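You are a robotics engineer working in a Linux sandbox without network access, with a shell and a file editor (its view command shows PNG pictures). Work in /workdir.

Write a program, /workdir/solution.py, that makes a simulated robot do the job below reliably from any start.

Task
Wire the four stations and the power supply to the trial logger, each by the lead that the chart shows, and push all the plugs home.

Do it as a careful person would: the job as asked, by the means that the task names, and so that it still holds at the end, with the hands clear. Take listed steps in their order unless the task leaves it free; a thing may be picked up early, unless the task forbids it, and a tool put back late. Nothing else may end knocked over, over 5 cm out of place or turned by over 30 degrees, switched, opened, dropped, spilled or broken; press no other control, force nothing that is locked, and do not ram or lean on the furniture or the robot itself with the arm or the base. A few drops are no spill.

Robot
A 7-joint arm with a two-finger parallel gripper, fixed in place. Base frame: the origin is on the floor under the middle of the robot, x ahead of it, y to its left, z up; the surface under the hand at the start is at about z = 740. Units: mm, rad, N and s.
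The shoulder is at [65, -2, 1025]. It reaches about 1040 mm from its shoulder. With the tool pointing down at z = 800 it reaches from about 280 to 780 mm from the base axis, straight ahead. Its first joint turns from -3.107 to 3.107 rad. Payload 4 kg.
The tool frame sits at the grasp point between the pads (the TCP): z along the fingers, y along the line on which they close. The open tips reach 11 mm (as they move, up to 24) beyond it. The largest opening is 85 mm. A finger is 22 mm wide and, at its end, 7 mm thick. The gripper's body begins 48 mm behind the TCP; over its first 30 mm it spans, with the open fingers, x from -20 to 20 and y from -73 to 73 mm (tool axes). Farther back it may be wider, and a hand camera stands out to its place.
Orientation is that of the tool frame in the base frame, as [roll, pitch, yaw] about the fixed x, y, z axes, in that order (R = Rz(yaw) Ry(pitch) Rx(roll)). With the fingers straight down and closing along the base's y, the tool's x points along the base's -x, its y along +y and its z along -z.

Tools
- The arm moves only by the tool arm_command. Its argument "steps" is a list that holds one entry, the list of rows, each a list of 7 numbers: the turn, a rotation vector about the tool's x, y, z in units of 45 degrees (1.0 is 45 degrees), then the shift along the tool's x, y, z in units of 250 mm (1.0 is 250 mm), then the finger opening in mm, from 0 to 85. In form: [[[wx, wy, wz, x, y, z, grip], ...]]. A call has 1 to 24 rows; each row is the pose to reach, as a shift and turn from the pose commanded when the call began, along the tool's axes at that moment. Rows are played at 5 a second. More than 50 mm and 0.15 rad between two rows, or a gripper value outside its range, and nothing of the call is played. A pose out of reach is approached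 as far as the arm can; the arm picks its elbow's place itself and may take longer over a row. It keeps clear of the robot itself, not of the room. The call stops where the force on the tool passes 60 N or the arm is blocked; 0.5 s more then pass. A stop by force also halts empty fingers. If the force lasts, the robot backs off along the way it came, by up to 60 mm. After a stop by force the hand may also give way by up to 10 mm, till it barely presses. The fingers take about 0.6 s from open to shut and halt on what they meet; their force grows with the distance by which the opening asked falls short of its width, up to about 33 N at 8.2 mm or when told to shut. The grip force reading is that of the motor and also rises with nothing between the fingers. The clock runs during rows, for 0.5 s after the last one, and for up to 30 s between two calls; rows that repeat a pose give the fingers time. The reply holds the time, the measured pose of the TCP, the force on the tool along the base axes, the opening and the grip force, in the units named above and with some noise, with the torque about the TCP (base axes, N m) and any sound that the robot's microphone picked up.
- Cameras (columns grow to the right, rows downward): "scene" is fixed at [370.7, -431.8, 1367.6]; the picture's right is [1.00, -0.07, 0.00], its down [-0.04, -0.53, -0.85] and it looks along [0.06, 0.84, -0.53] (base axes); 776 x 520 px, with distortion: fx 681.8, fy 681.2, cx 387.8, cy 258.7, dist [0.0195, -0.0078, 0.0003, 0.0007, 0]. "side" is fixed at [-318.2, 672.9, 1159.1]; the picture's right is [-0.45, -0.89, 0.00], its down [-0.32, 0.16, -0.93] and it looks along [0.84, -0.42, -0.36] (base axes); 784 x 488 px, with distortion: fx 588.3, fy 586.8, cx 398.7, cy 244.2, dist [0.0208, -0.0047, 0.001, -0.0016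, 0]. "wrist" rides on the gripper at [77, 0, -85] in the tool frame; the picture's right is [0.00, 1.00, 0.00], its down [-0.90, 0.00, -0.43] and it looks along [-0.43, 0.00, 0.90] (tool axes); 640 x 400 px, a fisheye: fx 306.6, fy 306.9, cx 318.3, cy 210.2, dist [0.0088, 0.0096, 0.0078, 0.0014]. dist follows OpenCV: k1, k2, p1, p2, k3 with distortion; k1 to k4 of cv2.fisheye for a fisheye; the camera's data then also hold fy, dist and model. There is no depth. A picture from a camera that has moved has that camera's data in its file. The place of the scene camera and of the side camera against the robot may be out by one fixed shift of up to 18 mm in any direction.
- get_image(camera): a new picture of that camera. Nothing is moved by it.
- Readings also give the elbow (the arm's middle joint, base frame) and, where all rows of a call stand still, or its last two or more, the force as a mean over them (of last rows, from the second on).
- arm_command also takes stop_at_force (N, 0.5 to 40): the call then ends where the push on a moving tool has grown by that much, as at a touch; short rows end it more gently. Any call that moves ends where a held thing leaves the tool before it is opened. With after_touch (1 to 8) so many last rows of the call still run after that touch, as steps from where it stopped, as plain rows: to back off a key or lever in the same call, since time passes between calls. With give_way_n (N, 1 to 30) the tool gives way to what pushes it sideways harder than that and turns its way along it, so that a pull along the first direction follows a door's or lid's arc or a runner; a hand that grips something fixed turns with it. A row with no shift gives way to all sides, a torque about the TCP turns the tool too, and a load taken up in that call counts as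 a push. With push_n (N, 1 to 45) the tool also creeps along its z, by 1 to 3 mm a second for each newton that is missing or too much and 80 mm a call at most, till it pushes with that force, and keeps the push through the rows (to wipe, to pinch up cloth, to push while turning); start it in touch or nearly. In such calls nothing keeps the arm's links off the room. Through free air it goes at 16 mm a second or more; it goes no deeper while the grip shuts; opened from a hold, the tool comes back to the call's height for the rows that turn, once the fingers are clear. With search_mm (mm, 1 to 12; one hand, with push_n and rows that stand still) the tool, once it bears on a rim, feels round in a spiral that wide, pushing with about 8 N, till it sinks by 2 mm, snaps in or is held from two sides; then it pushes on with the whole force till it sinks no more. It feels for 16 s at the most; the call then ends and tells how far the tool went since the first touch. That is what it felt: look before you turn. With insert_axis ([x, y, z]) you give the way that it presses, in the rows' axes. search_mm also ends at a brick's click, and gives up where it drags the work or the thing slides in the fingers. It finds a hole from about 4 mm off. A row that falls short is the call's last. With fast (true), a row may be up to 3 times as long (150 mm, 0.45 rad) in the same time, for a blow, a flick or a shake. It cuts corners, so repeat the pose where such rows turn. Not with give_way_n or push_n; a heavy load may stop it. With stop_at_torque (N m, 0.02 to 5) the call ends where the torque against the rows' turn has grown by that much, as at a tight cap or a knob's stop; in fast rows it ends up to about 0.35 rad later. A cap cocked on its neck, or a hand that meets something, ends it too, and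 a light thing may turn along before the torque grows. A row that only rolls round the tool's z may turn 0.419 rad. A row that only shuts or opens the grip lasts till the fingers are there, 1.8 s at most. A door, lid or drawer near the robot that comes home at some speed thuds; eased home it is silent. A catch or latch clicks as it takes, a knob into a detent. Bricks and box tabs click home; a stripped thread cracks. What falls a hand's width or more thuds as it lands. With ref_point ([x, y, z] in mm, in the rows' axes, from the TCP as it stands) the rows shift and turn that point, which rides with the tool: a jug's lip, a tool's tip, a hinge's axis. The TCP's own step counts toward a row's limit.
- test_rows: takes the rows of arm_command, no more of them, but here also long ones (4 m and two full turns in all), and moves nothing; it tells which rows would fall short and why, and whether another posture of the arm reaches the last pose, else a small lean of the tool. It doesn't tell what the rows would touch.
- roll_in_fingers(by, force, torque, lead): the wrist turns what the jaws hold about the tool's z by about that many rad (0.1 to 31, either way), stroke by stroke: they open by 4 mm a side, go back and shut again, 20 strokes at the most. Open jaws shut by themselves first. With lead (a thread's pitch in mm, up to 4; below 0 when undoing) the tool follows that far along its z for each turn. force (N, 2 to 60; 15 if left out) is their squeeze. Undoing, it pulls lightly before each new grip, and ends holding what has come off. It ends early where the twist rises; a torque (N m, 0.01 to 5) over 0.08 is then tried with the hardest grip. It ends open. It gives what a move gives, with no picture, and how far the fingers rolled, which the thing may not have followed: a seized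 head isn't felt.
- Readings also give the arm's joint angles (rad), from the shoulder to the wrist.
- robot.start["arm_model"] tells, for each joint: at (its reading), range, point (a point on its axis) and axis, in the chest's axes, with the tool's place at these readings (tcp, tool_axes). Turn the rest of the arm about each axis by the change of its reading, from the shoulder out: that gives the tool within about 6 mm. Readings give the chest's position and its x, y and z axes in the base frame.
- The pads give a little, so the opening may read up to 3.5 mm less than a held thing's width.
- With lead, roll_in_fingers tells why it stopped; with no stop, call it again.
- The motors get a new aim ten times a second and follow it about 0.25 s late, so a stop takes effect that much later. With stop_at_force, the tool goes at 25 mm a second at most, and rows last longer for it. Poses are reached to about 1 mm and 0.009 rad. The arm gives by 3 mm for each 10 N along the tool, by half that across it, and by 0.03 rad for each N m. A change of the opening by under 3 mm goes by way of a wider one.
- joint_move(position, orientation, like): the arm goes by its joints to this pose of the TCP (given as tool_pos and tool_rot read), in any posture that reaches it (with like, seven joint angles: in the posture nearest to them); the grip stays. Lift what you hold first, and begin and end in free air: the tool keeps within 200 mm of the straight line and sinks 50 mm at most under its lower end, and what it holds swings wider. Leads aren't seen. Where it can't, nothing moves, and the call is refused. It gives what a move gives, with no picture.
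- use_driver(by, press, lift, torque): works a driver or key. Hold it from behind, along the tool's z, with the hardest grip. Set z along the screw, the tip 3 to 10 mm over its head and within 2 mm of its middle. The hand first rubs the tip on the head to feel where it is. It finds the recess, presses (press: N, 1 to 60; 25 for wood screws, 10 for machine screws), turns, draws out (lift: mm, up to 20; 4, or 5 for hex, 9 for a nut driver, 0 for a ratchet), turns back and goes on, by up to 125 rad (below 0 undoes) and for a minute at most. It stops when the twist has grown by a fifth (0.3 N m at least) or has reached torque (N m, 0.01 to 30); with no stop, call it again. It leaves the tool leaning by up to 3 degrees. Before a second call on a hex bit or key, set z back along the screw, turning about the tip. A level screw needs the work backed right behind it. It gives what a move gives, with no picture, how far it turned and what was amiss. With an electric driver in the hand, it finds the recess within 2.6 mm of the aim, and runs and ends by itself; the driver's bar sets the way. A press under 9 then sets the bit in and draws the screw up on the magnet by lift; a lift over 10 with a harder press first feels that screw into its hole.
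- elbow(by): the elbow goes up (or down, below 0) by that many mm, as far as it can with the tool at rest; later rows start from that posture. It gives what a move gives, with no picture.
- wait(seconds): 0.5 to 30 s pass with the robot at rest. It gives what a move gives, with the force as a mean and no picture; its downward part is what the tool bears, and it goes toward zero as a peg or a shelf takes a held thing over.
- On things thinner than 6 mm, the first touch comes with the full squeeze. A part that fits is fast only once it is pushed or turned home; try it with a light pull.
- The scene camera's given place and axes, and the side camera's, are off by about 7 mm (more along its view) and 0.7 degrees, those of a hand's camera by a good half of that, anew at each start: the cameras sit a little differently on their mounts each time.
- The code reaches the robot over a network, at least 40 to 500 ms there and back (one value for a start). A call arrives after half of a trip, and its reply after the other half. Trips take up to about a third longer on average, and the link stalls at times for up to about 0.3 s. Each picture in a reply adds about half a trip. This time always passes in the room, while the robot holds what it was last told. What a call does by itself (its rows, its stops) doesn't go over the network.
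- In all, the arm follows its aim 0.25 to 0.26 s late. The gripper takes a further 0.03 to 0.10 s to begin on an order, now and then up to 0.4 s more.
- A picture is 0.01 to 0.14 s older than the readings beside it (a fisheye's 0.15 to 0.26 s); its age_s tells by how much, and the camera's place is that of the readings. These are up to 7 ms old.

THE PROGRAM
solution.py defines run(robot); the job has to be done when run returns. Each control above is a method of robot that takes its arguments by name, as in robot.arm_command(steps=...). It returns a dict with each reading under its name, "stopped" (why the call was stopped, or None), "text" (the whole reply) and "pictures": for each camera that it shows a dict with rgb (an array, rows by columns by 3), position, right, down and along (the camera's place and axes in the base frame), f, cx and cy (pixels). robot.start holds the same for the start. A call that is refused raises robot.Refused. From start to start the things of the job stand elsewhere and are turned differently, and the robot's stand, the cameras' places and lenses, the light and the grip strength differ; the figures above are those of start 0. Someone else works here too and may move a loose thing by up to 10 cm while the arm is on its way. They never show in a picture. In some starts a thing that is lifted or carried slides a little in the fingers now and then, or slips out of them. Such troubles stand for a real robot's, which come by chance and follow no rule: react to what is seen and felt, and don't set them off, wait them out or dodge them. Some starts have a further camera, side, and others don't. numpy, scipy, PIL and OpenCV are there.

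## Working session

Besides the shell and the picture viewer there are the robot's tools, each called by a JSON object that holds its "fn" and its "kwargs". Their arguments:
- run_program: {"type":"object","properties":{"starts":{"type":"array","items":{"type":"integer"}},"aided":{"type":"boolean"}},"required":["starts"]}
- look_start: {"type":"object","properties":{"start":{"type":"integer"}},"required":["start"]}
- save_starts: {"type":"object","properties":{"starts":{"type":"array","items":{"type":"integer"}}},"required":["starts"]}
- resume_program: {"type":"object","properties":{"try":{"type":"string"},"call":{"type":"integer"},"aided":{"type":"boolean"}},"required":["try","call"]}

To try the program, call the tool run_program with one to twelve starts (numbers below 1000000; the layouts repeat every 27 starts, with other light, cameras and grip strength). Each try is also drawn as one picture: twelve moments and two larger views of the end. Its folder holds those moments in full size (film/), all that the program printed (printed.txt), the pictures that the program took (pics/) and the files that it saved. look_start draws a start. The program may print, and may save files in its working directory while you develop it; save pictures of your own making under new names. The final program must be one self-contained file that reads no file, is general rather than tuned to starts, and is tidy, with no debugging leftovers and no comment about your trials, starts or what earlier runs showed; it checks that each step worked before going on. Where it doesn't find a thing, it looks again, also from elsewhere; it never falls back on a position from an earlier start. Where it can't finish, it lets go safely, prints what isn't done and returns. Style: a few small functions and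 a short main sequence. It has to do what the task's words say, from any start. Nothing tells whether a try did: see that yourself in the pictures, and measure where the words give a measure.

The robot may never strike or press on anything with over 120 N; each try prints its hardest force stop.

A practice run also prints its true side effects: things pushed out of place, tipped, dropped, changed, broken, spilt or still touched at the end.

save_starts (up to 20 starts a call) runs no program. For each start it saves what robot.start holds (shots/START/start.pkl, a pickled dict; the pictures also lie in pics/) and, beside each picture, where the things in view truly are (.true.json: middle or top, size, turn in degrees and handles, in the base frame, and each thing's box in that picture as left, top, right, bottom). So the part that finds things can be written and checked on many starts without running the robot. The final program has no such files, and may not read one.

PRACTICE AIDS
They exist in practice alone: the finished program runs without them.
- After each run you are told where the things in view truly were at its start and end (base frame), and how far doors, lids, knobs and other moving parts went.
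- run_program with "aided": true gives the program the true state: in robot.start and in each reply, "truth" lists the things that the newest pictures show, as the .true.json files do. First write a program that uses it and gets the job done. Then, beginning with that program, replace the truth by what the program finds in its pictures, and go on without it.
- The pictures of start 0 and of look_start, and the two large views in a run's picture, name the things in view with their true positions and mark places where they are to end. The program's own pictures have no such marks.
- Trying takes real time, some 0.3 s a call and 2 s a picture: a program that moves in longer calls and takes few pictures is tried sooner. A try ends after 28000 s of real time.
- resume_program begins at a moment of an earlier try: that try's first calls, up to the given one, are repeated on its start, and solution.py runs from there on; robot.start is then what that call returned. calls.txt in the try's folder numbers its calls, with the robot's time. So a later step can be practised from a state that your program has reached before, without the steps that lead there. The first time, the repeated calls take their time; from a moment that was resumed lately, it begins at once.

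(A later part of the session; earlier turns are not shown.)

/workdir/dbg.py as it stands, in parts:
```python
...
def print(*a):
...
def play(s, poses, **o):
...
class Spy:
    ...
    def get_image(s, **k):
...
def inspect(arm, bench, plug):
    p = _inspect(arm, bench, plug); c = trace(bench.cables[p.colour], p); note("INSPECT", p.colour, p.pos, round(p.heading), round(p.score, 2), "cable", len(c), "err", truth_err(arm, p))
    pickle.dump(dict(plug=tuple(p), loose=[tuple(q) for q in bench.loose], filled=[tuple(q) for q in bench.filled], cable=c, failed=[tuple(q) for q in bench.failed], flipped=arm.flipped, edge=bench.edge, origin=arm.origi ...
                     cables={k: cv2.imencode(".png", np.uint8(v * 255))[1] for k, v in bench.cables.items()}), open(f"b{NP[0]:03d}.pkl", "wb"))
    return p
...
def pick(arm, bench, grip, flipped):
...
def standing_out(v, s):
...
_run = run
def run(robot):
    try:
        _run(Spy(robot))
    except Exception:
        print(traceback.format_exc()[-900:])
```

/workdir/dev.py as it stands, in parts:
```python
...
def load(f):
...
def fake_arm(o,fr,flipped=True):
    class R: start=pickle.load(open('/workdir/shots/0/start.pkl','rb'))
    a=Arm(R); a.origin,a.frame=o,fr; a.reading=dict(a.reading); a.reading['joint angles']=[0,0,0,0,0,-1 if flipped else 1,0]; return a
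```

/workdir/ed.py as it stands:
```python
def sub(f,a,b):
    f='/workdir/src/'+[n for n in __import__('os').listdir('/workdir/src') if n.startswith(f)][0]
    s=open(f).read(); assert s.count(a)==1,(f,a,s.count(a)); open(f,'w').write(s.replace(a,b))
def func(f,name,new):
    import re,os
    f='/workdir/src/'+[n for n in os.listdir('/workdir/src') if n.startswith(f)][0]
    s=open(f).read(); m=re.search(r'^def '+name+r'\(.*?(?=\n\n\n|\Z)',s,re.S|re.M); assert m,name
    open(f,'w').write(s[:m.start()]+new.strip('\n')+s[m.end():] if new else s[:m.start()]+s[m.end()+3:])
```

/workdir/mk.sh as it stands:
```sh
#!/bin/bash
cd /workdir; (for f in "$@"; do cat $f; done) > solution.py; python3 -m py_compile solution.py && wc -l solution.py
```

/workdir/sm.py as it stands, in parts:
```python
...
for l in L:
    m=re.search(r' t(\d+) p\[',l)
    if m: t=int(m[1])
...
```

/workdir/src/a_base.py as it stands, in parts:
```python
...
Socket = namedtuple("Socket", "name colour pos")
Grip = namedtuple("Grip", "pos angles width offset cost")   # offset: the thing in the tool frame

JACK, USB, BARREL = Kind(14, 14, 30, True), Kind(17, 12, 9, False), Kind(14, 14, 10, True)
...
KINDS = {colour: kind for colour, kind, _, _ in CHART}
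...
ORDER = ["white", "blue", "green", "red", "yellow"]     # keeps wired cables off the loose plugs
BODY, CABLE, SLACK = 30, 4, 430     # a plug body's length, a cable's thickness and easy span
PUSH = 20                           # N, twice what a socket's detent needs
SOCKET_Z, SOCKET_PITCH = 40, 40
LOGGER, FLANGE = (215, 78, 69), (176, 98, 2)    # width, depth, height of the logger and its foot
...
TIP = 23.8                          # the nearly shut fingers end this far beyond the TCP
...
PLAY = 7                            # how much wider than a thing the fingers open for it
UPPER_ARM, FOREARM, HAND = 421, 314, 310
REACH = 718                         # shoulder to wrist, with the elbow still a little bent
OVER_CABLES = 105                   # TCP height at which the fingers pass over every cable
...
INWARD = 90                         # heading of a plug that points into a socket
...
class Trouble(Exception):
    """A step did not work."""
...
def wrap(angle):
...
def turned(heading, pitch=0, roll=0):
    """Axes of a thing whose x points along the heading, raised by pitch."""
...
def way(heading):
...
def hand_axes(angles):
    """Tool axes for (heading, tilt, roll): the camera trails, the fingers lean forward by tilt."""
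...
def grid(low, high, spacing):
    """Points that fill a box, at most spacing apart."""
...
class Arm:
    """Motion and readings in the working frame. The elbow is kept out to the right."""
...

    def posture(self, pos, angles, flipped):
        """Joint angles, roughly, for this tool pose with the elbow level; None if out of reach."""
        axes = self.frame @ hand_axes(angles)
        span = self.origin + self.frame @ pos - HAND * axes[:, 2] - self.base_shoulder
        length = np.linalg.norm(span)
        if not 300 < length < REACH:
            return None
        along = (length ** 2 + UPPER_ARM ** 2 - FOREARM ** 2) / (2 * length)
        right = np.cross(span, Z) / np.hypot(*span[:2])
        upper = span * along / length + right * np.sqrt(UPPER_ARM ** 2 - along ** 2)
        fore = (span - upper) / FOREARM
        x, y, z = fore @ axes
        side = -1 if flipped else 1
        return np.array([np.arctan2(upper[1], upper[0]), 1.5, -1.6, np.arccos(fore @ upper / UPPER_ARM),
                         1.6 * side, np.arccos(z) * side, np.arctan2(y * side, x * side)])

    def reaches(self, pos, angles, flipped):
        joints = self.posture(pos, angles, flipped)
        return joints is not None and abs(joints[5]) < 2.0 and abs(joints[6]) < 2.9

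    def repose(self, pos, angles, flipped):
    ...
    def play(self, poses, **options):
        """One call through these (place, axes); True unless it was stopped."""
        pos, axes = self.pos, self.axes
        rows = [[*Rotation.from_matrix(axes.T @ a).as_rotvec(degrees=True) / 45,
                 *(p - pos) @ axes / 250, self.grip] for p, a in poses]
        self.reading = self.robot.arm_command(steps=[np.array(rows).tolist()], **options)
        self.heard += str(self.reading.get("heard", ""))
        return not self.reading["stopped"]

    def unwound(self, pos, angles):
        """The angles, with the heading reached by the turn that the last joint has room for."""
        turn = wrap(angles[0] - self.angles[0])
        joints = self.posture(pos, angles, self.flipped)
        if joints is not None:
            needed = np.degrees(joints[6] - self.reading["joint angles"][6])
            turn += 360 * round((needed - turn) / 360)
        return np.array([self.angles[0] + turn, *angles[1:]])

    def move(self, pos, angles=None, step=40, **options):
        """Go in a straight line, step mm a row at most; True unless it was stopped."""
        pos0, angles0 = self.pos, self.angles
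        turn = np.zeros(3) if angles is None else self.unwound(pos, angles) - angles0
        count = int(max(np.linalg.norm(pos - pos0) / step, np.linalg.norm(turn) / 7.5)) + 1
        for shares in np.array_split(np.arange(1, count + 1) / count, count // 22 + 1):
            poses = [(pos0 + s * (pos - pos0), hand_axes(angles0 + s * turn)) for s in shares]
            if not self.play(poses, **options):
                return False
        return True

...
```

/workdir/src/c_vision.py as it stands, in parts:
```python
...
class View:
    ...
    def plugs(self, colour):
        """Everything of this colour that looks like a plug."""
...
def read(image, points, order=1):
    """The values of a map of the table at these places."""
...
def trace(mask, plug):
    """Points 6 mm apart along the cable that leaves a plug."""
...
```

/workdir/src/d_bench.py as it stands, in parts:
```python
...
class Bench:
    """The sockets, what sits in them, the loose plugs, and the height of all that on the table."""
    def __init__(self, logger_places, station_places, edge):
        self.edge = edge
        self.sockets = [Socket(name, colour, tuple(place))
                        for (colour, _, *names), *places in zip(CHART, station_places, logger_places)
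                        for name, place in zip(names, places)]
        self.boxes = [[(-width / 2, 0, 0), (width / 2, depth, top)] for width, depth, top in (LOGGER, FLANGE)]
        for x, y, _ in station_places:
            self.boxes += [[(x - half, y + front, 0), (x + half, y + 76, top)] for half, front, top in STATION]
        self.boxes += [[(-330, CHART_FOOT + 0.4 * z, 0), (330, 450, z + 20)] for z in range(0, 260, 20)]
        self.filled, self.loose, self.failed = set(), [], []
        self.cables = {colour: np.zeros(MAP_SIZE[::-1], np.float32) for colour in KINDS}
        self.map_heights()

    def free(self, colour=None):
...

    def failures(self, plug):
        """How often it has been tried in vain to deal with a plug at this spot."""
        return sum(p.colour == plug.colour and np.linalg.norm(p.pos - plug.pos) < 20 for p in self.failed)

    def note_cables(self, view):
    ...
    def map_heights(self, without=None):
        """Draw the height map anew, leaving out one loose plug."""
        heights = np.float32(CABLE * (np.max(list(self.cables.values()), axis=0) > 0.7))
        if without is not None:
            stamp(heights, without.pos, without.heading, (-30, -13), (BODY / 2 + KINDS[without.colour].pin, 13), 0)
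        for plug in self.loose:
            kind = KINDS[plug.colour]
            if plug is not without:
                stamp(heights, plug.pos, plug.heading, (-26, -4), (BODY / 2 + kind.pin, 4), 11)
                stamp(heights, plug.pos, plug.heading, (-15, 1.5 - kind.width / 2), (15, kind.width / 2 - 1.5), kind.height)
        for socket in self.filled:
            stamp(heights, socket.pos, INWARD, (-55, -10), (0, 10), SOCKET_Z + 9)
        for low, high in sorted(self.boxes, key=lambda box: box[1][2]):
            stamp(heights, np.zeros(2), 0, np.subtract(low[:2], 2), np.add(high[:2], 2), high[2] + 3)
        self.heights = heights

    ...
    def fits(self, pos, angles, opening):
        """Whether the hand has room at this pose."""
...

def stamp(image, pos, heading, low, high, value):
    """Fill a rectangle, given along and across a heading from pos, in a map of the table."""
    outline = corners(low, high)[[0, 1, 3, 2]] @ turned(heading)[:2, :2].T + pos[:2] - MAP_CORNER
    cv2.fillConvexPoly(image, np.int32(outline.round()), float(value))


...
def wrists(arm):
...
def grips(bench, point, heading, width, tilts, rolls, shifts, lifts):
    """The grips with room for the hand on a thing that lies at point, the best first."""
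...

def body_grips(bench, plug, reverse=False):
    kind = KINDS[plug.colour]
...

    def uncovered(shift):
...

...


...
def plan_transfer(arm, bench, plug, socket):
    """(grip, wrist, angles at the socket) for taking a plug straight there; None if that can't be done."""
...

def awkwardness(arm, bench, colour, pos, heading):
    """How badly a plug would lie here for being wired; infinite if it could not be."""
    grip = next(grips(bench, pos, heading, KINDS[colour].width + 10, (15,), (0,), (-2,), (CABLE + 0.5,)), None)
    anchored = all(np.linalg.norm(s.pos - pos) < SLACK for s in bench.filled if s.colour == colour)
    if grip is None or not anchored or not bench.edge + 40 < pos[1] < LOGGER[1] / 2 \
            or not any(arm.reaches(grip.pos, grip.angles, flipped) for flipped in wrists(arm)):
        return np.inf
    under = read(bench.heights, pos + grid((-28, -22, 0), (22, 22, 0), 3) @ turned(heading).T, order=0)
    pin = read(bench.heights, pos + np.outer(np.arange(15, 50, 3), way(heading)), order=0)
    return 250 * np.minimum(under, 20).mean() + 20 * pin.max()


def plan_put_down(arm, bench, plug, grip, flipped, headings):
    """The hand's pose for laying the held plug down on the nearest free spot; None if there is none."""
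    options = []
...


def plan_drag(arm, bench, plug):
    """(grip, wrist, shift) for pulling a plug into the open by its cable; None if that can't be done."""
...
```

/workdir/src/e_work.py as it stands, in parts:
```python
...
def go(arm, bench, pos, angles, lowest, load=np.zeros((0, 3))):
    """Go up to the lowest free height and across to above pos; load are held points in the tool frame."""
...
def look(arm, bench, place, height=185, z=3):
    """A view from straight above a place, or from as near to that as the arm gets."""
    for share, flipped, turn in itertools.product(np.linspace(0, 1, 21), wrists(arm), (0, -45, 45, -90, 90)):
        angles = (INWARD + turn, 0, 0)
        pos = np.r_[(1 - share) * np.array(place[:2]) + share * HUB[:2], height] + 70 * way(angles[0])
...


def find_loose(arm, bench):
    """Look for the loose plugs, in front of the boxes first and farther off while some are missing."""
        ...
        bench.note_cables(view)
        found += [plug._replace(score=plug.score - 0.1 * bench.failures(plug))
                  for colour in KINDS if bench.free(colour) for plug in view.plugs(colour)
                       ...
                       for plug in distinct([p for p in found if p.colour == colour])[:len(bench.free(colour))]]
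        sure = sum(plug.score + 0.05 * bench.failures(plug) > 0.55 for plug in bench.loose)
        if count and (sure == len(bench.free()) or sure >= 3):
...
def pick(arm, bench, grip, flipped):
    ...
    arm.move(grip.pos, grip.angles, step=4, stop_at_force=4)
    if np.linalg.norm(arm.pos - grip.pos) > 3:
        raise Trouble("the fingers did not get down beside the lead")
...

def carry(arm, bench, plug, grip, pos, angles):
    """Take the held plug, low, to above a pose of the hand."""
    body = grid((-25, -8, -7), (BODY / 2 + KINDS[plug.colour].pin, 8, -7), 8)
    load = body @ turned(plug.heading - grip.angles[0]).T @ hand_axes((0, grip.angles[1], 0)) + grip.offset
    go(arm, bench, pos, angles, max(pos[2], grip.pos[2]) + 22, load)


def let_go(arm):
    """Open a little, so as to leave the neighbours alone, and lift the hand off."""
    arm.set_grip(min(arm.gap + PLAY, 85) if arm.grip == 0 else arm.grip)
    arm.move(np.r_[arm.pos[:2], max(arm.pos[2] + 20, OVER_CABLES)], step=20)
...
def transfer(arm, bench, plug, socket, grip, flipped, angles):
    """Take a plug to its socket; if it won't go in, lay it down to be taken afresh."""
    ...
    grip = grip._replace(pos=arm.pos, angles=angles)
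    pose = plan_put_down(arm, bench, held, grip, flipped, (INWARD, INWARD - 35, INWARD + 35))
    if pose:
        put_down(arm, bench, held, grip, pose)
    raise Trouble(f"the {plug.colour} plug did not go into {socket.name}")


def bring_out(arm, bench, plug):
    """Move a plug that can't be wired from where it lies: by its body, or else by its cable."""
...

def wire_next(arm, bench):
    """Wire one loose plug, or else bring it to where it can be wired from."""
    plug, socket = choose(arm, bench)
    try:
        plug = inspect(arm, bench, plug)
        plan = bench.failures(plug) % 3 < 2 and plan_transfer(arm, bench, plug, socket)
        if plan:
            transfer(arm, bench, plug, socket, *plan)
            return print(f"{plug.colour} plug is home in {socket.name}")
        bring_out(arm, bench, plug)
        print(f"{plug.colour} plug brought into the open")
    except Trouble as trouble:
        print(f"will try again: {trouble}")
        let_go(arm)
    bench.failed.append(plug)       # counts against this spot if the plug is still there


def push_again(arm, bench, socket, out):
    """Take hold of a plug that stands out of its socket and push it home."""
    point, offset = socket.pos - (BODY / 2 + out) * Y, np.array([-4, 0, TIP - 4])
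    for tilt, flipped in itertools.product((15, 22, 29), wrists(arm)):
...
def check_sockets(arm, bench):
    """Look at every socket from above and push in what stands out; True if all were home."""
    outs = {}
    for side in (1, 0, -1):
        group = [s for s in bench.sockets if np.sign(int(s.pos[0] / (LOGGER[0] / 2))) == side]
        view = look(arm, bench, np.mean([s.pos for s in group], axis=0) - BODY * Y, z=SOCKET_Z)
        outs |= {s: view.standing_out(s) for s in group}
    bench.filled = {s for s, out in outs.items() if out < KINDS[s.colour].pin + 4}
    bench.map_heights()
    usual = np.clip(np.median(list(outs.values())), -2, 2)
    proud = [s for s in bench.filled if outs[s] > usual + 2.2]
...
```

View /workdir/view/a.png

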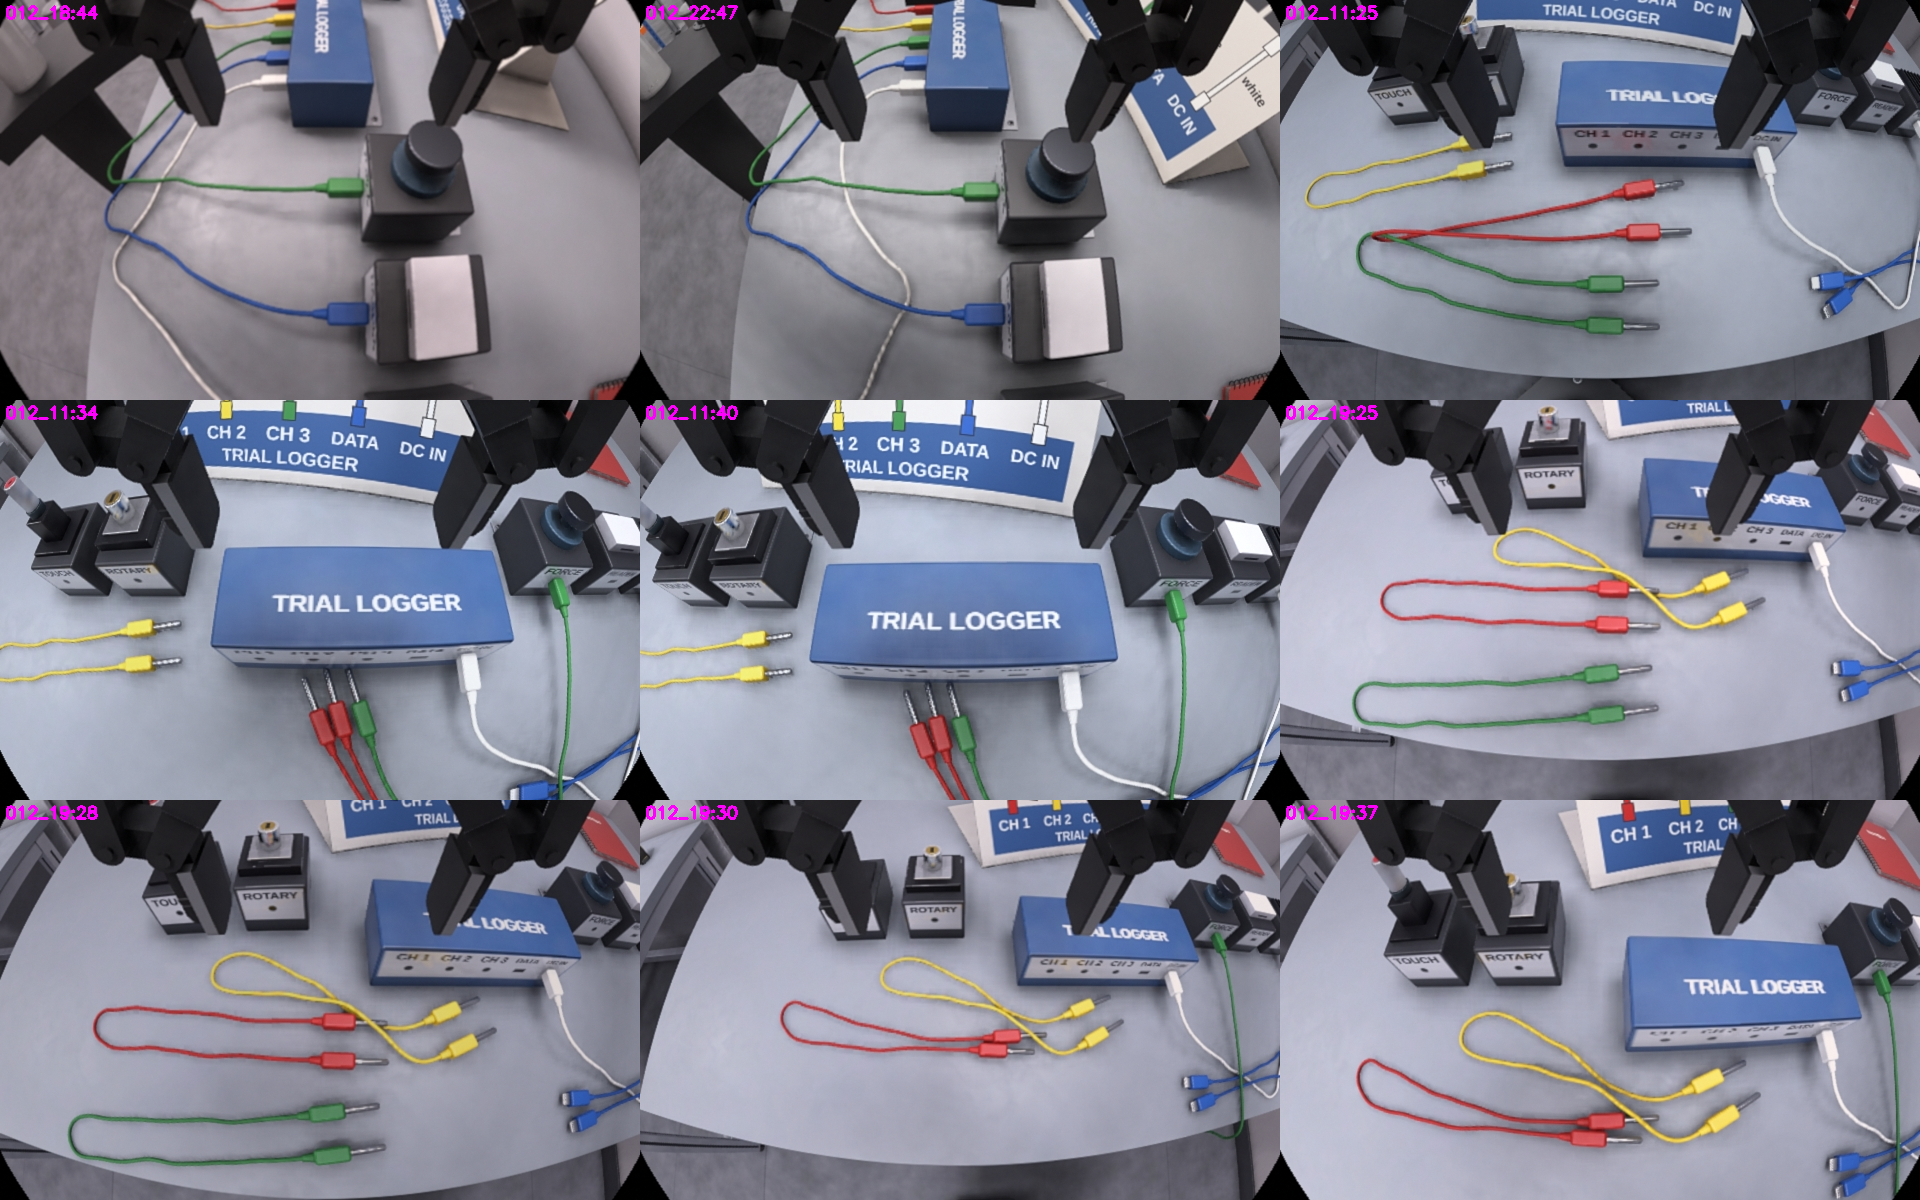

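```bash
cd /workdir && for s in 19 24 11; do grep -B4 "did not get down" runs/012_start$s/log.txt | grep -v "^--" | sed 's/  */ /g' | cut -c1-130 | grep -v PRINT | sed 's/q\[.*\]//' | tail -8 | awk 'NR%4==0 || NR%4==3'; grep -B9 "did not get down" runs/012_start$s/log.txt | grep GRIP | tail -2; done; python3 - <<'E'
import re,glob,numpy as np
# error of the hand at the end of each descent
E=[]
for f in glob.glob('/workdir/runs/01[02]_*/log.txt'):
    L=open(f).read().split('\n')
    for i,l in enumerate(L):
        if l.startswith('GRIP'):
            g=np.array(re.findall(r'\[([^]]*)\]',l)[0].split(),float); last=None
            for m in L[i+1:i+14]:
                if m.startswith('move<pick'): last=m
                if m.startswith(('set_grip','PRINT')): break
            if last: E.append(np.r_[np.array(re.search(r' p\[([^]]*)\]',last)[1].split(),float)-g,'stopped' in last])
E=np.array(E); print(len(E),E[:,3].sum()); ok=E[E[:,3]==0]; print(ok.mean(0),ok.std(0),np.abs(ok).max(0)); print(E[E[:,3]==1].round(1))
E
```

```text
move<settle<pick<pick t216 p[-154.4 -155.6 42.3] a[ 7.6 14.9 -0.2] F[-0.1 -0.2 0.2] gap 20.9  
move<pick<pick<pick_plug t217 p[-152.4 -153.9 27.8] a[ 7.5 15.2 0.3] F[ 0. -0.3 -0.5] gap 20.9  
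GRIP [-154.4 -156.1   26.6] [ 7.5 15.   0. ] [-1.9  0.  20.8] False
move<settle<pick<pick t140 p[ 160.8 -150. 44.7] a[-163. 15.1 7.1] F[-0.4 -0.1 0.6] gap 24.3  
move<pick<pick<pick_plug t141 p[ 160.6 -149.5 35.5] a[-162.5 15.1 7.2] F[ 0.5 0.2 -0.2] gap 24.3 q[-0.6 1.6 -1.8 1.6 -1.8 -1.7 1.7
move<pick<pick<pick_plug t304 p[108.8 -69.1 42.7] a[-176.6 14.8 -0.2] F[0.3 0.1 0.6] gap 24.4  
move<pick<pick<pick_plug t306 p[107.9 -68.4 29.8] a[-176.2 15.1 0.1] F[-1.1 1.5 1.5] gap 24.4  s
GRIP [ 160.5 -149.4   28.8] [-162.8   15.     7. ] [-1.9  0.  24.3] True
GRIP [108.7 -68.8  26.6] [-176.4   15.     0. ] [-7.7 -0.  23.4] True
move<settle<pick<pick t500 p[ 4.2 -49.4 44.4] a[106.2 14.9 -6.8] F[-0.8 -0.4 0.2] gap 21.4  
move<pick<pick<pick_plug t501 p[ 4.5 -50. 37.9] a[106.2 14.9 -6.8] F[ 0.2 -0.2 0.4] gap 21.4  st
move<settle<pick<pick t782 p[-32.9 -58.2 44. ] a[114.5 14.9 6.8] F[-0.4 -0.1 -0.3] gap 21.2  
move<pick<pick<pick_plug t783 p[-32.2 -58. 38.7] a[114.5 14.9 6.8] F[-0.4 1.3 0.8] gap 21.2  sto
GRIP [  4.4 -49.5  28.6] [106.3  15.   -7. ] [-1.9  0.  23. ] True
GRIP [-32.6 -57.9  28.6] [114.4  15.    7. ] [-1.9  0.  23. ] True
129 14.0
[ 0.03304348 -0.0173913   0.26695652  0.        ] [0.69778803 0.74288051 0.49073534 0.        ] [2.  2.2 2.2 0. ]
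[[  1.4   1.9   0.3   1. ]
 [  0.8   0.3   2.8   1. ]
 [  0.4  -0.5   9.5   1. ]
 [  0.   -0.2  -0.1   1. ]
 [ -0.4   1.3   9.8   1. ]
 [  0.5  -0.1   9.4   1. ]
 [  0.1  -0.5   9.3   1. ]
 [  0.4  -0.1  10.1   1. ]
 [  0.1  -0.1   6.7   1. ]
 [ -0.8   0.4   3.2   1. ]
 [ -0.3  -0.1  -0.2   1. ]
 [-11.   -3.   39.3   1. ]
 [-13.6  -0.9  39.5   1. ]
 [ -6.9  -2.   34.3   1. ]]
```

```bash
cd /workdir && cat > res.py <<'E'
# make a resume header: res.py RUN time -> prints call number, writes hdr.py
import sys,re,pickle,glob,numpy as np
R,T=sys.argv[1],float(sys.argv[2])
b=pickle.load(open(sorted(glob.glob(R+'/b0*.pkl'))[0],'rb')); s=pickle.load(open(R+'/s012.pkl','rb'))
L=open(R+'/log.txt').read().split('\n'); t=0; filled=[]
for l in L:
    m=re.search(r' t(\d+) p\[',l)
    if m: t=int(m[1])
    m=re.search(r'is home in (.*)',l)
    if m and t<=T: filled.append(m[1])
S=pickle.load(open('/workdir/shots/0/start.pkl','rb'))
st=[np.array([x,67,40.]) for x in (-305,-205,200,300,400)]
for f in glob.glob(R+'/b0*.pkl'):
    for n,c,p in pickle.load(open(f,'rb'))['filled']:
        if n in ('TOUCH','ROTARY','FORCE','READER','POWER'): st[('TOUCH','ROTARY','FORCE','READER','POWER').index(n)]=np.array(p)
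open('hdr.py','w').write(f'''
def resumed(robot):
    robot.start.setdefault("arm_model", {{"point": {np.array(S["arm_model"]["point"]).tolist()}}})
    arm = Arm(robot); arm.origin, arm.frame, arm.mount = np.array({b['origin'].tolist()}), np.array({b['frame'].tolist()}), np.array({s['mount'].tolist()})
    bench = Bench(list(np.outer(np.arange(-2, 3) * 40, X) + 40 * Z), list(np.array({np.array(st).tolist()})), {b['edge']})
    bench.filled = {{s for s in bench.sockets if s.name in {filled}}}; bench.map_heights()
    return arm, bench
''')
C=[l for l in open(R+'/calls.txt')]
print(filled); print(''.join(l[:90].rstrip()+'\n' for l in C if (m:=re.search(r'(\d+\.?\d*) s',l)) and abs(float(m[1])-T)<3))
E
head -3 runs/012_start21/calls.txt | cut -c1-150; python3 res.py runs/012_start21 170; python3 sm.py runs/012_start21 160 175 | cut -c1-100
```

```text
1 11.7 s joint_move
2 12.6 s get_image
3 15.2 s arm_command
['POWER', 'DC IN']
78 169.6 s arm_command
79 171.1 s arm_command
80 172.3 s arm_command

move<go<carry<transfer t162 p[39.5 -46.8 93. ] a[90.4 15. -0.2] F[-0.6 0.4 0.8] gap 17.2 q[-0.1 0.8 
move<transfer t164 p[39.6 -46.8 60.5] a[90. 14.9 -0.1] F[0.9 -0.5 -0.6] gap 17.2 q[-0.1 0.8 -0.8 1.9
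move<push_home<transfer t166 p[39.6 -30.9 60.7] a[90. 15.2 0.4] F[-0.6 0.3 0. ] gap 17.2 q[-0. 0.8 -
push_home<transfer t170 p[39.6 -22.1 62. ] a[89.5 11.1 -1.1] F[-1.1 -9.7 2.1] gap 16.7 q[-0. 0.9 -0.
set_grip<let_go<transfer t171 p[39.6 -22.1 62.1] a[89.5 11.1 -1.1] F[-0.2 -0.4 0.1] gap 24.0 q[-0. 0
move<let_go<transfer t172 p[39.4 -21.9 104.5] a[89.5 11.1 -1.1] F[-0.1 -0.4 0.7] gap 24.0 q[-0.1 0.8
PRINT blue plug is home in DATA
move<go<travel<look t174 p[169.9 -74. 231.8] a[89.9 0.2 -0.3] F[-0.1 0.5 -0.7] gap 85.2 q[-0.2 0.8 -
SHOT 20 look<find_loose
```

```bash
cd /workdir && python3 - <<'E'
from ed import *
sub('a','''Grip = namedtuple("Grip", "pos angles width offset cost")   # offset: the thing in the tool frame''',
'''Grip = namedtuple("Grip", "pos angles width offset cost")   # offset: the plug in the tool frame''')
sub('a','BODY, CABLE, SLACK = 30, 4, 430     # a plug body\'s length, a cable\'s thickness and easy span',
 'BODY, CABLE = 30, 4                 # a plug body\'s length and a cable\'s thickness\nLEAD, SLACK = 600, 430              # a lead\'s length, and the span that leaves it slack')
# reach and unwinding
sub('a','''    def posture(self, pos, angles, flipped):
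        """Joint angles, roughly, for this tool pose with the elbow level; None if out of reach."""
        axes = self.frame @ hand_axes(angles)
        span = self.origin + self.frame @ pos - HAND * axes[:, 2] - self.base_shoulder
        length = np.linalg.norm(span)
        if not 300 < length < REACH:
            return None
''','''    def span(self, pos, angles):
        """From the shoulder to the wrist at this tool pose, along the base's axes."""
        return self.origin + self.frame @ (pos - HAND * hand_axes(angles)[:, 2]) - self.base_shoulder

    def posture(self, pos, angles, flipped):
        """Joint angles, roughly, for this tool pose with the elbow level."""
        axes, span = self.frame @ hand_axes(angles), self.span(pos, angles)
        span *= min(1, REACH / np.linalg.norm(span))
        length = np.linalg.norm(span)
''')
sub('a','''        joints = self.posture(pos, angles, flipped)
        return joints is not None and abs(joints[5]) < 2.0 and abs(joints[6]) < 2.9
''','''        """Whether the arm gets to this pose, and to above it."""
        above = np.r_[pos[:2], max(pos[2], OVER_CABLES + 20)]
        if not 300 < np.linalg.norm(self.span(above, angles)) < REACH:
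            return False
        joints = self.posture(pos, angles, flipped)
        return abs(joints[5]) < 2.0 and abs(joints[6]) < 2.9
''')
sub('a','REACH = 718 ','REACH = 724 ')
sub('a','''        joints = self.posture(pos, angles, self.flipped)
        if joints is not None:
            needed = np.degrees(joints[6] - self.reading["joint angles"][6])
            turn += 360 * round((needed - turn) / 360)
''','''        needed = np.degrees(self.posture(pos, angles, self.flipped)[6] - self.reading["joint angles"][6])
        turn += 360 * round((needed - turn) / 360)
''')
sub('a','''            if not self.play(poses, **options):
                return False
''','''            if not self.play(poses, **options) or np.linalg.norm(self.pos - poses[-1][0]) > 9:
                return False
''')
sub('a','True unless it was stopped."""\n        pos0,','True if it got there."""\n        pos0,')
# bench
sub('d','''        self.filled, self.loose, self.failed = set(), [], []
''','''        self.filled, self.loose, self.tried = set(), [], []
''')
sub('d','''    def failures(self, plug):
        """How often it has been tried in vain to deal with a plug at this spot."""
        return sum(p.colour == plug.colour and np.linalg.norm(p.pos - plug.pos) < 20 for p in self.failed)
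''','''    def tries(self, plug, within=20):
        """How often a plug of this lead has been tried here since one was last wired."""
        return sum(p.colour == plug.colour and np.linalg.norm(p.pos - plug.pos) < within for p in self.tried)
''')
sub('d','''        heights = np.float32(CABLE * (np.max(list(self.cables.values()), axis=0) > 0.7))
        if without is not None:
            stamp(heights, without.pos, without.heading, (-30, -13), (BODY / 2 + KINDS[without.colour].pin, 13), 0)
''','''        masks = {colour: np.uint8(mask > 0.7) for colour, mask in self.cables.items()}
        if without is not None:
            kind = KINDS[without.colour]
            stamp(masks[without.colour], without.pos, without.heading, (-30, -kind.width / 2 - 3), (19, kind.width / 2 + 3), 0)
            stamp(masks["white"], without.pos, without.heading, (15, -kind.width / 2), (19 + kind.pin, kind.width / 2), 0)
        covered = np.max(list(masks.values()), axis=0)
        bodies = cv2.dilate(cv2.erode(covered, disc(6)), disc(3))
        heights = np.float32(np.maximum(CABLE * covered, JACK.height * bodies))
''')
sub('d','def stamp(','''def disc(radius):
    return cv2.getStructuringElement(cv2.MORPH_ELLIPSE, (2 * radius + 1, 2 * radius + 1))


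def stamp(''')
func('d','body_grips','''
def body_grips(bench, plug):
    kind = KINDS[plug.colour]
    others = np.any([mask > 0.7 for colour, mask in bench.cables.items() if colour != plug.colour], axis=0)

    def uncovered(shift):
        patch = grid((shift - 11, -3, 0), (min(shift + 11, 11), 3, 0), 1) @ turned(plug.heading).T
        return read(others, plug.pos + patch, order=0).mean() < 0.06

    return grips(bench, plug.pos, plug.heading, kind.width, tilts=(15, 8, 22, 29, 2),
                 rolls=(0, 7, -7, 13, -13), shifts=list(filter(uncovered, (-2, -8))), lifts=(0, CABLE))


def cable_grips(bench, plug, first):
    """(grip, the plug as it would lie with its cable straight) along the cable behind a plug."""
    cable = trace(bench.cables[plug.colour], plug)
    for k in range(first, len(cable) - 2):
        along = cable[k - 2] - cable[k + 2]
        heading = np.degrees(np.arctan2(along[1], along[0]))
        straight = plug._replace(pos=np.r_[cable[k][:2], plug.pos[2]] + (25 + 6 * k) * way(heading), heading=heading)
        for turn in (0, 180) if cable[k][1] > bench.edge + 8 else ():
            for grip in grips(bench, cable[k], heading + turn, CABLE + 5, (2,), (0,), (0,), (0,)):
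                yield grip._replace(offset=(straight.pos - grip.pos) @ hand_axes(grip.angles)), straight
''')
func('d','choose','''
def crowding(bench, plug, socket):
    """How much wiring this plug to this socket would get in the way of the other loose plugs."""
    others = [p for p in bench.loose if p is not plug]
    cost = 3 * sum(abs(p.pos[0] - socket.pos[0]) < 45 and -85 < p.pos[1] - socket.pos[1] < 0 for p in others)
    for twin in (p for p in others if p.colour == plug.colour):
        on_the_left = (plug.pos - twin.pos) @ way(plug.heading + 90) > 0
        cost += 0.4 * (on_the_left != (socket == min(bench.free(plug.colour), key=lambda s: s.pos[0])))
        swept_off = twin.pos[1] < min(plug.pos[1], bench.edge + 70) and np.linalg.norm(socket.pos - plug.pos) > 250
        cost += 6 * swept_off
    for wired in (s for s in bench.filled if s.colour == plug.colour):
        ends = np.array([wired.pos, socket.pos]) - 85 * Y
        sag = np.sqrt(max((LEAD / 2 - 75) ** 2 - np.sum((ends[0] - ends[1]) ** 2) / 4, 0))
        cable = np.linspace(ends, ends.mean(0) - sag * Y, 30).reshape(-1, 3)
        cost += 4 * sum(np.linalg.norm((cable - p.pos)[:, :2], axis=1).min() < 35 for p in others)
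    return cost


def choose(arm, bench):
    """The loose plug and the socket to deal with next."""
    options = []
    for plug in bench.loose:
        bench.map_heights(without=plug)
        for socket in bench.free(plug.colour):
            plan = plan_transfer(arm, bench, plug, socket)
            cost = (plan[0].cost if plan else 1.6) + crowding(bench, plug, socket) + 20 * max(0.58 - plug.score, 0)
            cost += 2 * ORDER.index(plug.colour) + 3 * len(bench.free(plug.colour)) - 0.2 * (socket.pos[1] > 0)
            options.append((cost + bench.tries(plug) + bench.tries(plug, np.inf), plug, socket))
    return min(options, key=lambda option: option[0])[1:]
''')
func('d','awkwardness','''
def awkwardness(arm, bench, colour, pos, heading):
    """How badly a plug would lie here for being wired; infinite if it could not be."""
    angles = (heading, 15, 0)
    hand = pos - (TIP - 3) * hand_axes(angles)[:, 2]
    anchored = all(np.linalg.norm(s.pos - pos) < SLACK for s in bench.filled if s.colour == colour)
    if not (anchored and any(arm.reaches(hand, angles, flipped) for flipped in wrists(arm))
            and bench.fits(hand + CABLE * Z, angles, KINDS[colour].width + PLAY + 10)):
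        return np.inf
    under = read(bench.heights, pos + grid((-30, -30, 0), (24, 30, 0), 3) @ turned(heading).T, order=0)
    pin = read(bench.heights, pos + np.outer(np.arange(15, 60, 3), way(heading)), order=0)
    return 250 * np.minimum(under, 20).mean() + 20 * pin.max() + 3 * max(bench.edge + 100 - pos[1], 0)
''')
func('d','plan_put_down','''
def plan_put_down(arm, bench, plug, grip, flipped):
    """The hand's pose for laying the held plug down on a free spot nearby; None if there is none."""
    spots = grid((-380, bench.edge + 55, plug.pos[2]), (380, 10, plug.pos[2]), 20)
    options = sorted((np.linalg.norm(spot - plug.pos) + 1.5 * abs(turn) + abs(wrap(plug.heading + turn - INWARD)) / 2,
                      turn, tuple(spot)) for turn in range(-60, 61, 30) for spot in spots)
    best = (np.inf, None)
    for cost, turn, spot in options:
        if cost > best[0]:
            break
        angles = (grip.angles[0] + turn, grip.angles[1], 0)
        pos = spot - hand_axes(angles) @ grip.offset
        if pos[1] > bench.edge + 15 and arm.reaches(pos, angles, flipped) \\
                and bench.fits(pos + CABLE * Z, angles, grip.width + PLAY):
            cost += awkwardness(arm, bench, plug.colour, np.array(spot), plug.heading + turn)
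            best = min(best, (cost, (pos, angles)), key=lambda option: option[0])
    return best[1]
''')
func('d','plan_drag','')
# work
sub('e','''    if np.linalg.norm(arm.pos - grip.pos) > 3:''','''    if arm.pos[2] > grip.pos[2] + 3.5:''')
sub('e','''score=plug.score - 0.1 * bench.failures(plug))''','''score=plug.score - 0.03 * bench.tries(plug))''')
sub('e','''plug.score + 0.05 * bench.failures(plug) > 0.55''','''plug.score > 0.55''')
func('e','carry','''
def carry(arm, bench, plug, grip, pos, angles):
    """Take the held plug, low, to above a pose of the hand. Held by its cable, it may hang down."""
    load = grid((-BODY / 2 - KINDS[plug.colour].pin, -8, 8), (25, 8, 8), 8) + grip.offset
    if grip.width < plug_width:
        pass
''')
func('e','carry','''
def carry(arm, bench, plug, grip, pos, angles):
    """Take the held plug, low, to above a pose of the hand."""
    front = BODY / 2 + KINDS[plug.colour].pin
    if abs(grip.offset[0]) < BODY:
        load = grid((-25, -8, -7), (front, 8, -7), 8) @ hand_axes((0, grip.angles[1], 0)) + grip.offset
    else:       # held by its cable, it droops or hangs
        load = way(np.arange(0, 181, 15))[:, [0, 2, 1]] * (abs(grip.offset[0]) + front) + TIP * Z
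    go(arm, bench, pos, angles, max(pos[2], grip.pos[2]) + 22, load)
''')
func('e','put_down','''
def put_down(arm, bench, plug, grip, pos, angles):
    """Lay the held plug down. One held by its cable lands first, and the hand then draws back."""
    ahead = hand_axes(angles) @ grip.offset * [1, 1, 0] * (abs(grip.offset[0]) > BODY)
    carry(arm, bench, plug, grip, pos + ahead, angles)
    arm.move(pos, angles, step=10, stop_at_force=3)
    let_go(arm)
''')
sub('e','''    pose = plan_put_down(arm, bench, held, grip, flipped, (INWARD, INWARD - 35, INWARD + 35))
    if pose:
        put_down(arm, bench, held, grip, pose)
''','''    pose = plan_put_down(arm, bench, held, grip, flipped)
    if pose:
        put_down(arm, bench, held, grip, *pose)
''')
func('e','bring_out','''
def bring_out(arm, bench, plug, tries):
    """Lift a plug that can't be wired from where it lies by its cable, and lay it in the open."""
    for (grip, straight), flipped in itertools.product(cable_grips(bench, plug, FIRST + 2 * tries), wrists(arm)):
        pose = arm.reaches(grip.pos, grip.angles, flipped) and plan_put_down(arm, bench, straight, grip, flipped)
        if pose:
            grip = pick(arm, bench, grip, flipped)
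            if not 1 < arm.gap < 2 * CABLE + 2:
                raise Trouble(f"the {plug.colour} cable is not rightly in the fingers (gap {arm.gap} mm)")
            return put_down(arm, bench, plug, grip, *pose)
    raise Trouble(f"there is no room to take hold of the {plug.colour} lead")
''')
func('e','wire_next','''
def wire_next(arm, bench):
    """Wire one loose plug, or else bring it to where it can be wired from."""
    plug, socket = choose(arm, bench)
    tries = bench.tries(plug)
    bench.tried.append(plug)
    try:
        plug = inspect(arm, bench, plug)
        plan = tries % 3 < 2 and plug.score > 0.55 and plan_transfer(arm, bench, plug, socket)
        if plan:
            transfer(arm, bench, plug, socket, *plan)
            bench.tried = [p for p in bench.tried if p.colour != plug.colour]
            print(f"{plug.colour} plug is home in {socket.name}")
        else:
            bring_out(arm, bench, plug, tries)
            print(f"{plug.colour} plug brought into the open")
    except Trouble as trouble:
        print(f"will try again: {trouble}")
        let_go(arm)
''')
sub('e','''    outs = {}
    for side in (1, 0, -1):
        group = [s for s in bench.sockets if np.sign(int(s.pos[0] / (LOGGER[0] / 2))) == side]
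        view = look(arm, bench, np.mean([s.pos for s in group], axis=0) - BODY * Y, z=SOCKET_Z)
        outs |= {s: view.standing_out(s) for s in group}
''','''    outs = {}
    for side in (1, 0, -1):
        group = [s for s in bench.sockets if np.sign(int(s.pos[0] / (LOGGER[0] / 2))) == side]
        view = look(arm, bench, np.mean([s.pos for s in group], axis=0) - BODY * Y, z=SOCKET_Z)
        outs |= {s: view.standing_out(s) for s in group}
    for socket in (s for s in bench.sockets if outs[s] > 0.5):
        outs[socket] = look(arm, bench, socket.pos - BODY * Y, z=SOCKET_Z).standing_out(socket)
''')
sub('e','''    for share, flipped, turn in itertools.product(np.linspace(0, 1, 21), wrists(arm), (0, -45, 45, -90, 90)):
''','''    for share, turn, flipped in itertools.product(np.linspace(0, 1, 21), (0, -20, 20, -55, 55, -90, 90), wrists(arm)):
''')
s=open('dbg.py').read().replace('bench.failed','bench.tried').replace('''    try:
        _run(Spy(robot))''','''    try:
        if robot.start["t"] > 1: main(*resumed(Spy(robot)))
        else: _run(Spy(robot))''')
open('dbg.py','w').write(s)
E
cat > x3.py <<'E'
FIRST = 3
_go2 = go
def snap(arm, name):
    im = arm.robot.r.get_image(camera="scene")["pictures"]["scene"]["rgb"]; cv2.imwrite(name + ".png", im[..., ::-1])
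SN = [0]
_move = Arm.move
def move(s, *a, **k):
    r = _move(s, *a, **k)
    if s.grip == 0: SN[0] += 1; snap(s, f"v{SN[0]:02d}")
    return r
Arm.move = move
def main(arm, bench):
    global FIRST
    for FIRST in (3, 12):
        find_loose(arm, bench); plug = max([p for p in bench.loose if p.colour == COLOUR], key=lambda p: p.score)
        plug = inspect(arm, bench, plug); bring_out(arm, bench, plug, 0)
    find_loose(arm, bench)
E
python3 res.py runs/012_start21 173 >/dev/null; echo 'COLOUR="blue"' >> hdr.py; ./mk.sh src/*.py dbg.py hdr.py x3.py
```

```text
1050 solution.py
```

{"fn": "resume_program", "kwargs": {"try": "runs/012_start21", "call": 80, "aided": true}}

```text
start 21: the program ran to its end; ended at 247 s after 44 calls; force stops 0; side effects: none; picture: runs/013_start21/film.png
truly, at the start (base frame, mm): red lead middle [319.0, 406.0, 743.0]; red plug middle [421.0, 287.0, 747.0], turned -134.0 degrees; red plug middle [449.0, 310.0, 747.0], turned -131.0 degrees; yellow lead middle [446.0, 468.0, 742.0]; yellow plug middle [577.0, 426.0, 747.0], turned -131.0 degrees; yellow plug middle [600.0, 454.0, 747.0], turned -131.0 degrees; green lead middle [229.0, 454.0, 743.0]; green plug middle [305.0, 311.0, 747.0], turned -146.0 degrees; green plug middle [317.0, 328.0, 747.0], turned -154.0 degrees; blue lead middle [661.0, 38.0, 742.0]; blue plug middle [518.0, 79.0, 746.0], turned 67.0 degrees; blue plug middle [532.0, 113.0, 746.0], turned 67.0 degrees; white lead middle [733.0, 81.0, 742.0]; white plug middle [609.0, 163.0, 747.0], turned 50.0 degrees; white plug middle [632.0, 190.0, 747.0], turned 50.0 degrees
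truly, at the end (base frame, mm): red lead middle [319.0, 406.0, 743.0]; red plug middle [421.0, 287.0, 747.0], turned -134.0 degrees; red plug middle [449.0, 310.0, 747.0], turned -131.0 degrees; yellow lead middle [446.0, 468.0, 742.0]; yellow plug middle [577.0, 426.0, 747.0], turned -131.0 degrees; yellow plug middle [600.0, 454.0, 747.0], turned -131.0 degrees; green lead middle [229.0, 454.0, 743.0]; green plug middle [305.0, 311.0, 747.0], turned -146.0 degrees; green plug middle [317.0, 328.0, 747.0], turned -154.0 degrees; blue lead middle [518.0, 107.0, 748.0]; blue plug middle [534.0, 264.0, 780.0], turned -44.0 degrees; blue plug middle [620.0, 198.0, 746.0], turned 5.0 degrees; white lead middle [626.0, 56.0, 758.0]; white plug middle [562.0, 236.0, 780.0], turned -44.0 degrees; white plug middle [835.0, 58.0, 780.0], turned -45.0 degrees
```

```bash
cd /workdir && python3 sm.py runs/013_start21 0 999 | grep -v "look\|SHOT" | cut -c1-120 | sed 's/q\[.*//'; cat > t10.py <<'E'
import sys,glob,cv2,numpy as np
F=sorted(glob.glob(sys.argv[1]+'/v*.png')); x0,y0,x1,y1=map(int,sys.argv[2:6])
I=[cv2.resize(cv2.imread(f)[y0:y1,x0:x1],(480,int(480*(y1-y0)/(x1-x0))),interpolation=cv2.INTER_CUBIC) for f in F]
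while len(I)%4: I.append(I[0]*0)
cv2.imwrite('view/a.png',np.vstack([np.hstack(I[i:i+4]) for i in range(0,len(I),4)]))
E
python3 t10.py runs/013_start21 300 130 680 430
```

```text
move<move<go<travel t171 p[169.6 -73.8 232. ] a[90.1 -0. -0.2] F[-0. -0.8 0. ] gap 85.1 
move<move<go<travel t175 p[-169.1 -77.4 227.4] a[90. -0.2 0.3] F[-0.1 -0.3 0.5] gap 85.1 
move<move<go<travel t180 p[143.8 -48. 184.1] a[90.1 -0.3 -0.1] F[0.3 0.7 0.6] gap 85.1 
INSPECT blue [142.2 -120.9 6. ] -143 0.65 cable 50 err (([-0.4, 0.8, -0.7]), 0, 90)
GRIP [178. -95.7 25. ] [-149.4 2. 0. ] [-43.1 -0. 20.5] True
move<move<go<travel t186 p[177.8 -95.5 104. ] a[-149.2 2. 0.2] F[-0. -0.3 0. ] gap 16.0 
move<move<pick t189 p[177.4 -95.1 41.6] a[-149.3 2. 0.2] F[1.1 -0. 0.1] gap 16.0 
move<move<settle<pick t190 p[179.1 -95.4 40.6] a[-149.8 1.9 -0.3] F[0.3 -0.6 -0.3] gap 16.0 
move<move<settle<pick t191 p[177. -95.9 40.9] a[-149.3 2. 0.2] F[0.1 -0. -0.1] gap 16.0 
move<move<pick t192 p[178.9 -95.8 25.7] a[-149.3 2. 0.2] F[-0.6 -0.4 0.5] gap 16.0 
set_grip<pick<bring_out t193 p[178.9 -95.8 25.6] a[-149.3 2. 0.2] F[0.1 -0. 0. ] gap 3.3 
move<move<go<carry t195 p[178.4 -96. 106.7] a[-149.3 2. 0.2] F[-0.5 0.2 -0.2] gap 3.3 
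move<move<go<carry t196 p[140.1 -46.2 105.9] a[-149.4 1.9 -0.4] F[0.8 -0.4 -0.6] gap 3.3 
move<move<put_down<bring_out t200 p[176. -22.9 25.7] a[-149.4 2.1 0.2] F[-0.3 0.1 0.2] gap 3.3 
set_grip<let_go<put_down<bring_out t202 p[176.4 -22.9 25.7] a[-149.4 2.1 0.2] F[0.2 -0. -0.1] gap 10.4 
move<move<let_go<put_down t204 p[176.4 -22.9 105.2] a[-149.3 2. 0.2] F[-0.1 0.3 -0.4] gap 10.4 
move<move<go<travel t208 p[170. -74.7 228.9] a[89.9 -0.2 0. ] F[0.1 -0.6 -0.6] gap 85.0 
move<move<go<travel t212 p[-169.9 -74.3 231.2] a[89.9 -0.1 0.2] F[-0.4 -0.2 0.1] gap 85.0 
move<move<go<travel t217 p[110.4 58.7 184.5] a[90. 0.1 -0.4] F[0.6 0.6 -0.5] gap 85.0 
INSPECT blue [110. -11.2 6. ] 171 0.86 cable 50 err (([-1.2, -0.1, -0.7]), 2, 90)
GRIP [191. -56.9 25. ] [118.1 2. 0. ] [-97.1 -0. 22.4] True
move<move<go<travel t220 p[189.9 -56.2 104.1] a[118.4 2.3 0.1] F[0.2 -0.8 0.1] gap 16.3 
move<move<pick t223 p[191.8 -57. 40. ] a[117.7 1.8 -0. ] F[-0.5 0.2 0.1] gap 16.3 
move<move<settle<pick t224 p[190.9 -56. 42. ] a[118.2 1.9 0.1] F[-0.1 -0.1 0.5] gap 16.3 
move<move<settle<pick t225 p[190.4 -58. 40.6] a[118. 2.2 -0.1] F[-0.5 0.4 -0.2] gap 16.3 
move<move<pick t226 p[191.7 -56.4 25.6] a[118.1 2.1 -0.1] F[0.4 -0.6 0.5] gap 16.3 
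set_grip<pick<bring_out t228 p[191.6 -56.2 25.4] a[118.1 2.1 -0.1] F[0.3 -0.1 -0.2] gap 3.1 
move<move<go<carry t229 p[191.6 -57.2 158.1] a[118. 2.2 0. ] F[0.4 -0.6 -0.5] gap 3.1 
move<move<go<carry t230 p[159.5 10.6 154.4] a[118. 1.5 0. ] F[0.6 0.1 -0.6] gap 3.1 
move<move<put_down<bring_out t238 p[206.2 -76.1 25.9] a[118. 2.1 0. ] F[-0.2 1.1 0.8] gap 3.1 
set_grip<let_go<put_down<bring_out t239 p[206. -76.1 25.9] a[118. 2.1 0. ] F[0. 0. 0.2] gap 10.3 
move<move<let_go<put_down t240 p[206.5 -77. 105.5] a[118. 2.2 -0. ] F[-0.1 0.8 -0.5] gap 10.3 
move<move<go<travel t242 p[169.8 -75.3 229.9] a[89.9 0.2 -0. ] F[-0.4 0. 0.5] gap 85.1 
move<move<go<travel t246 p[-170.6 -75.6 229.5] a[90.1 0.1 0.2] F[0.8 -0.8 0.4] gap 85.1 
```

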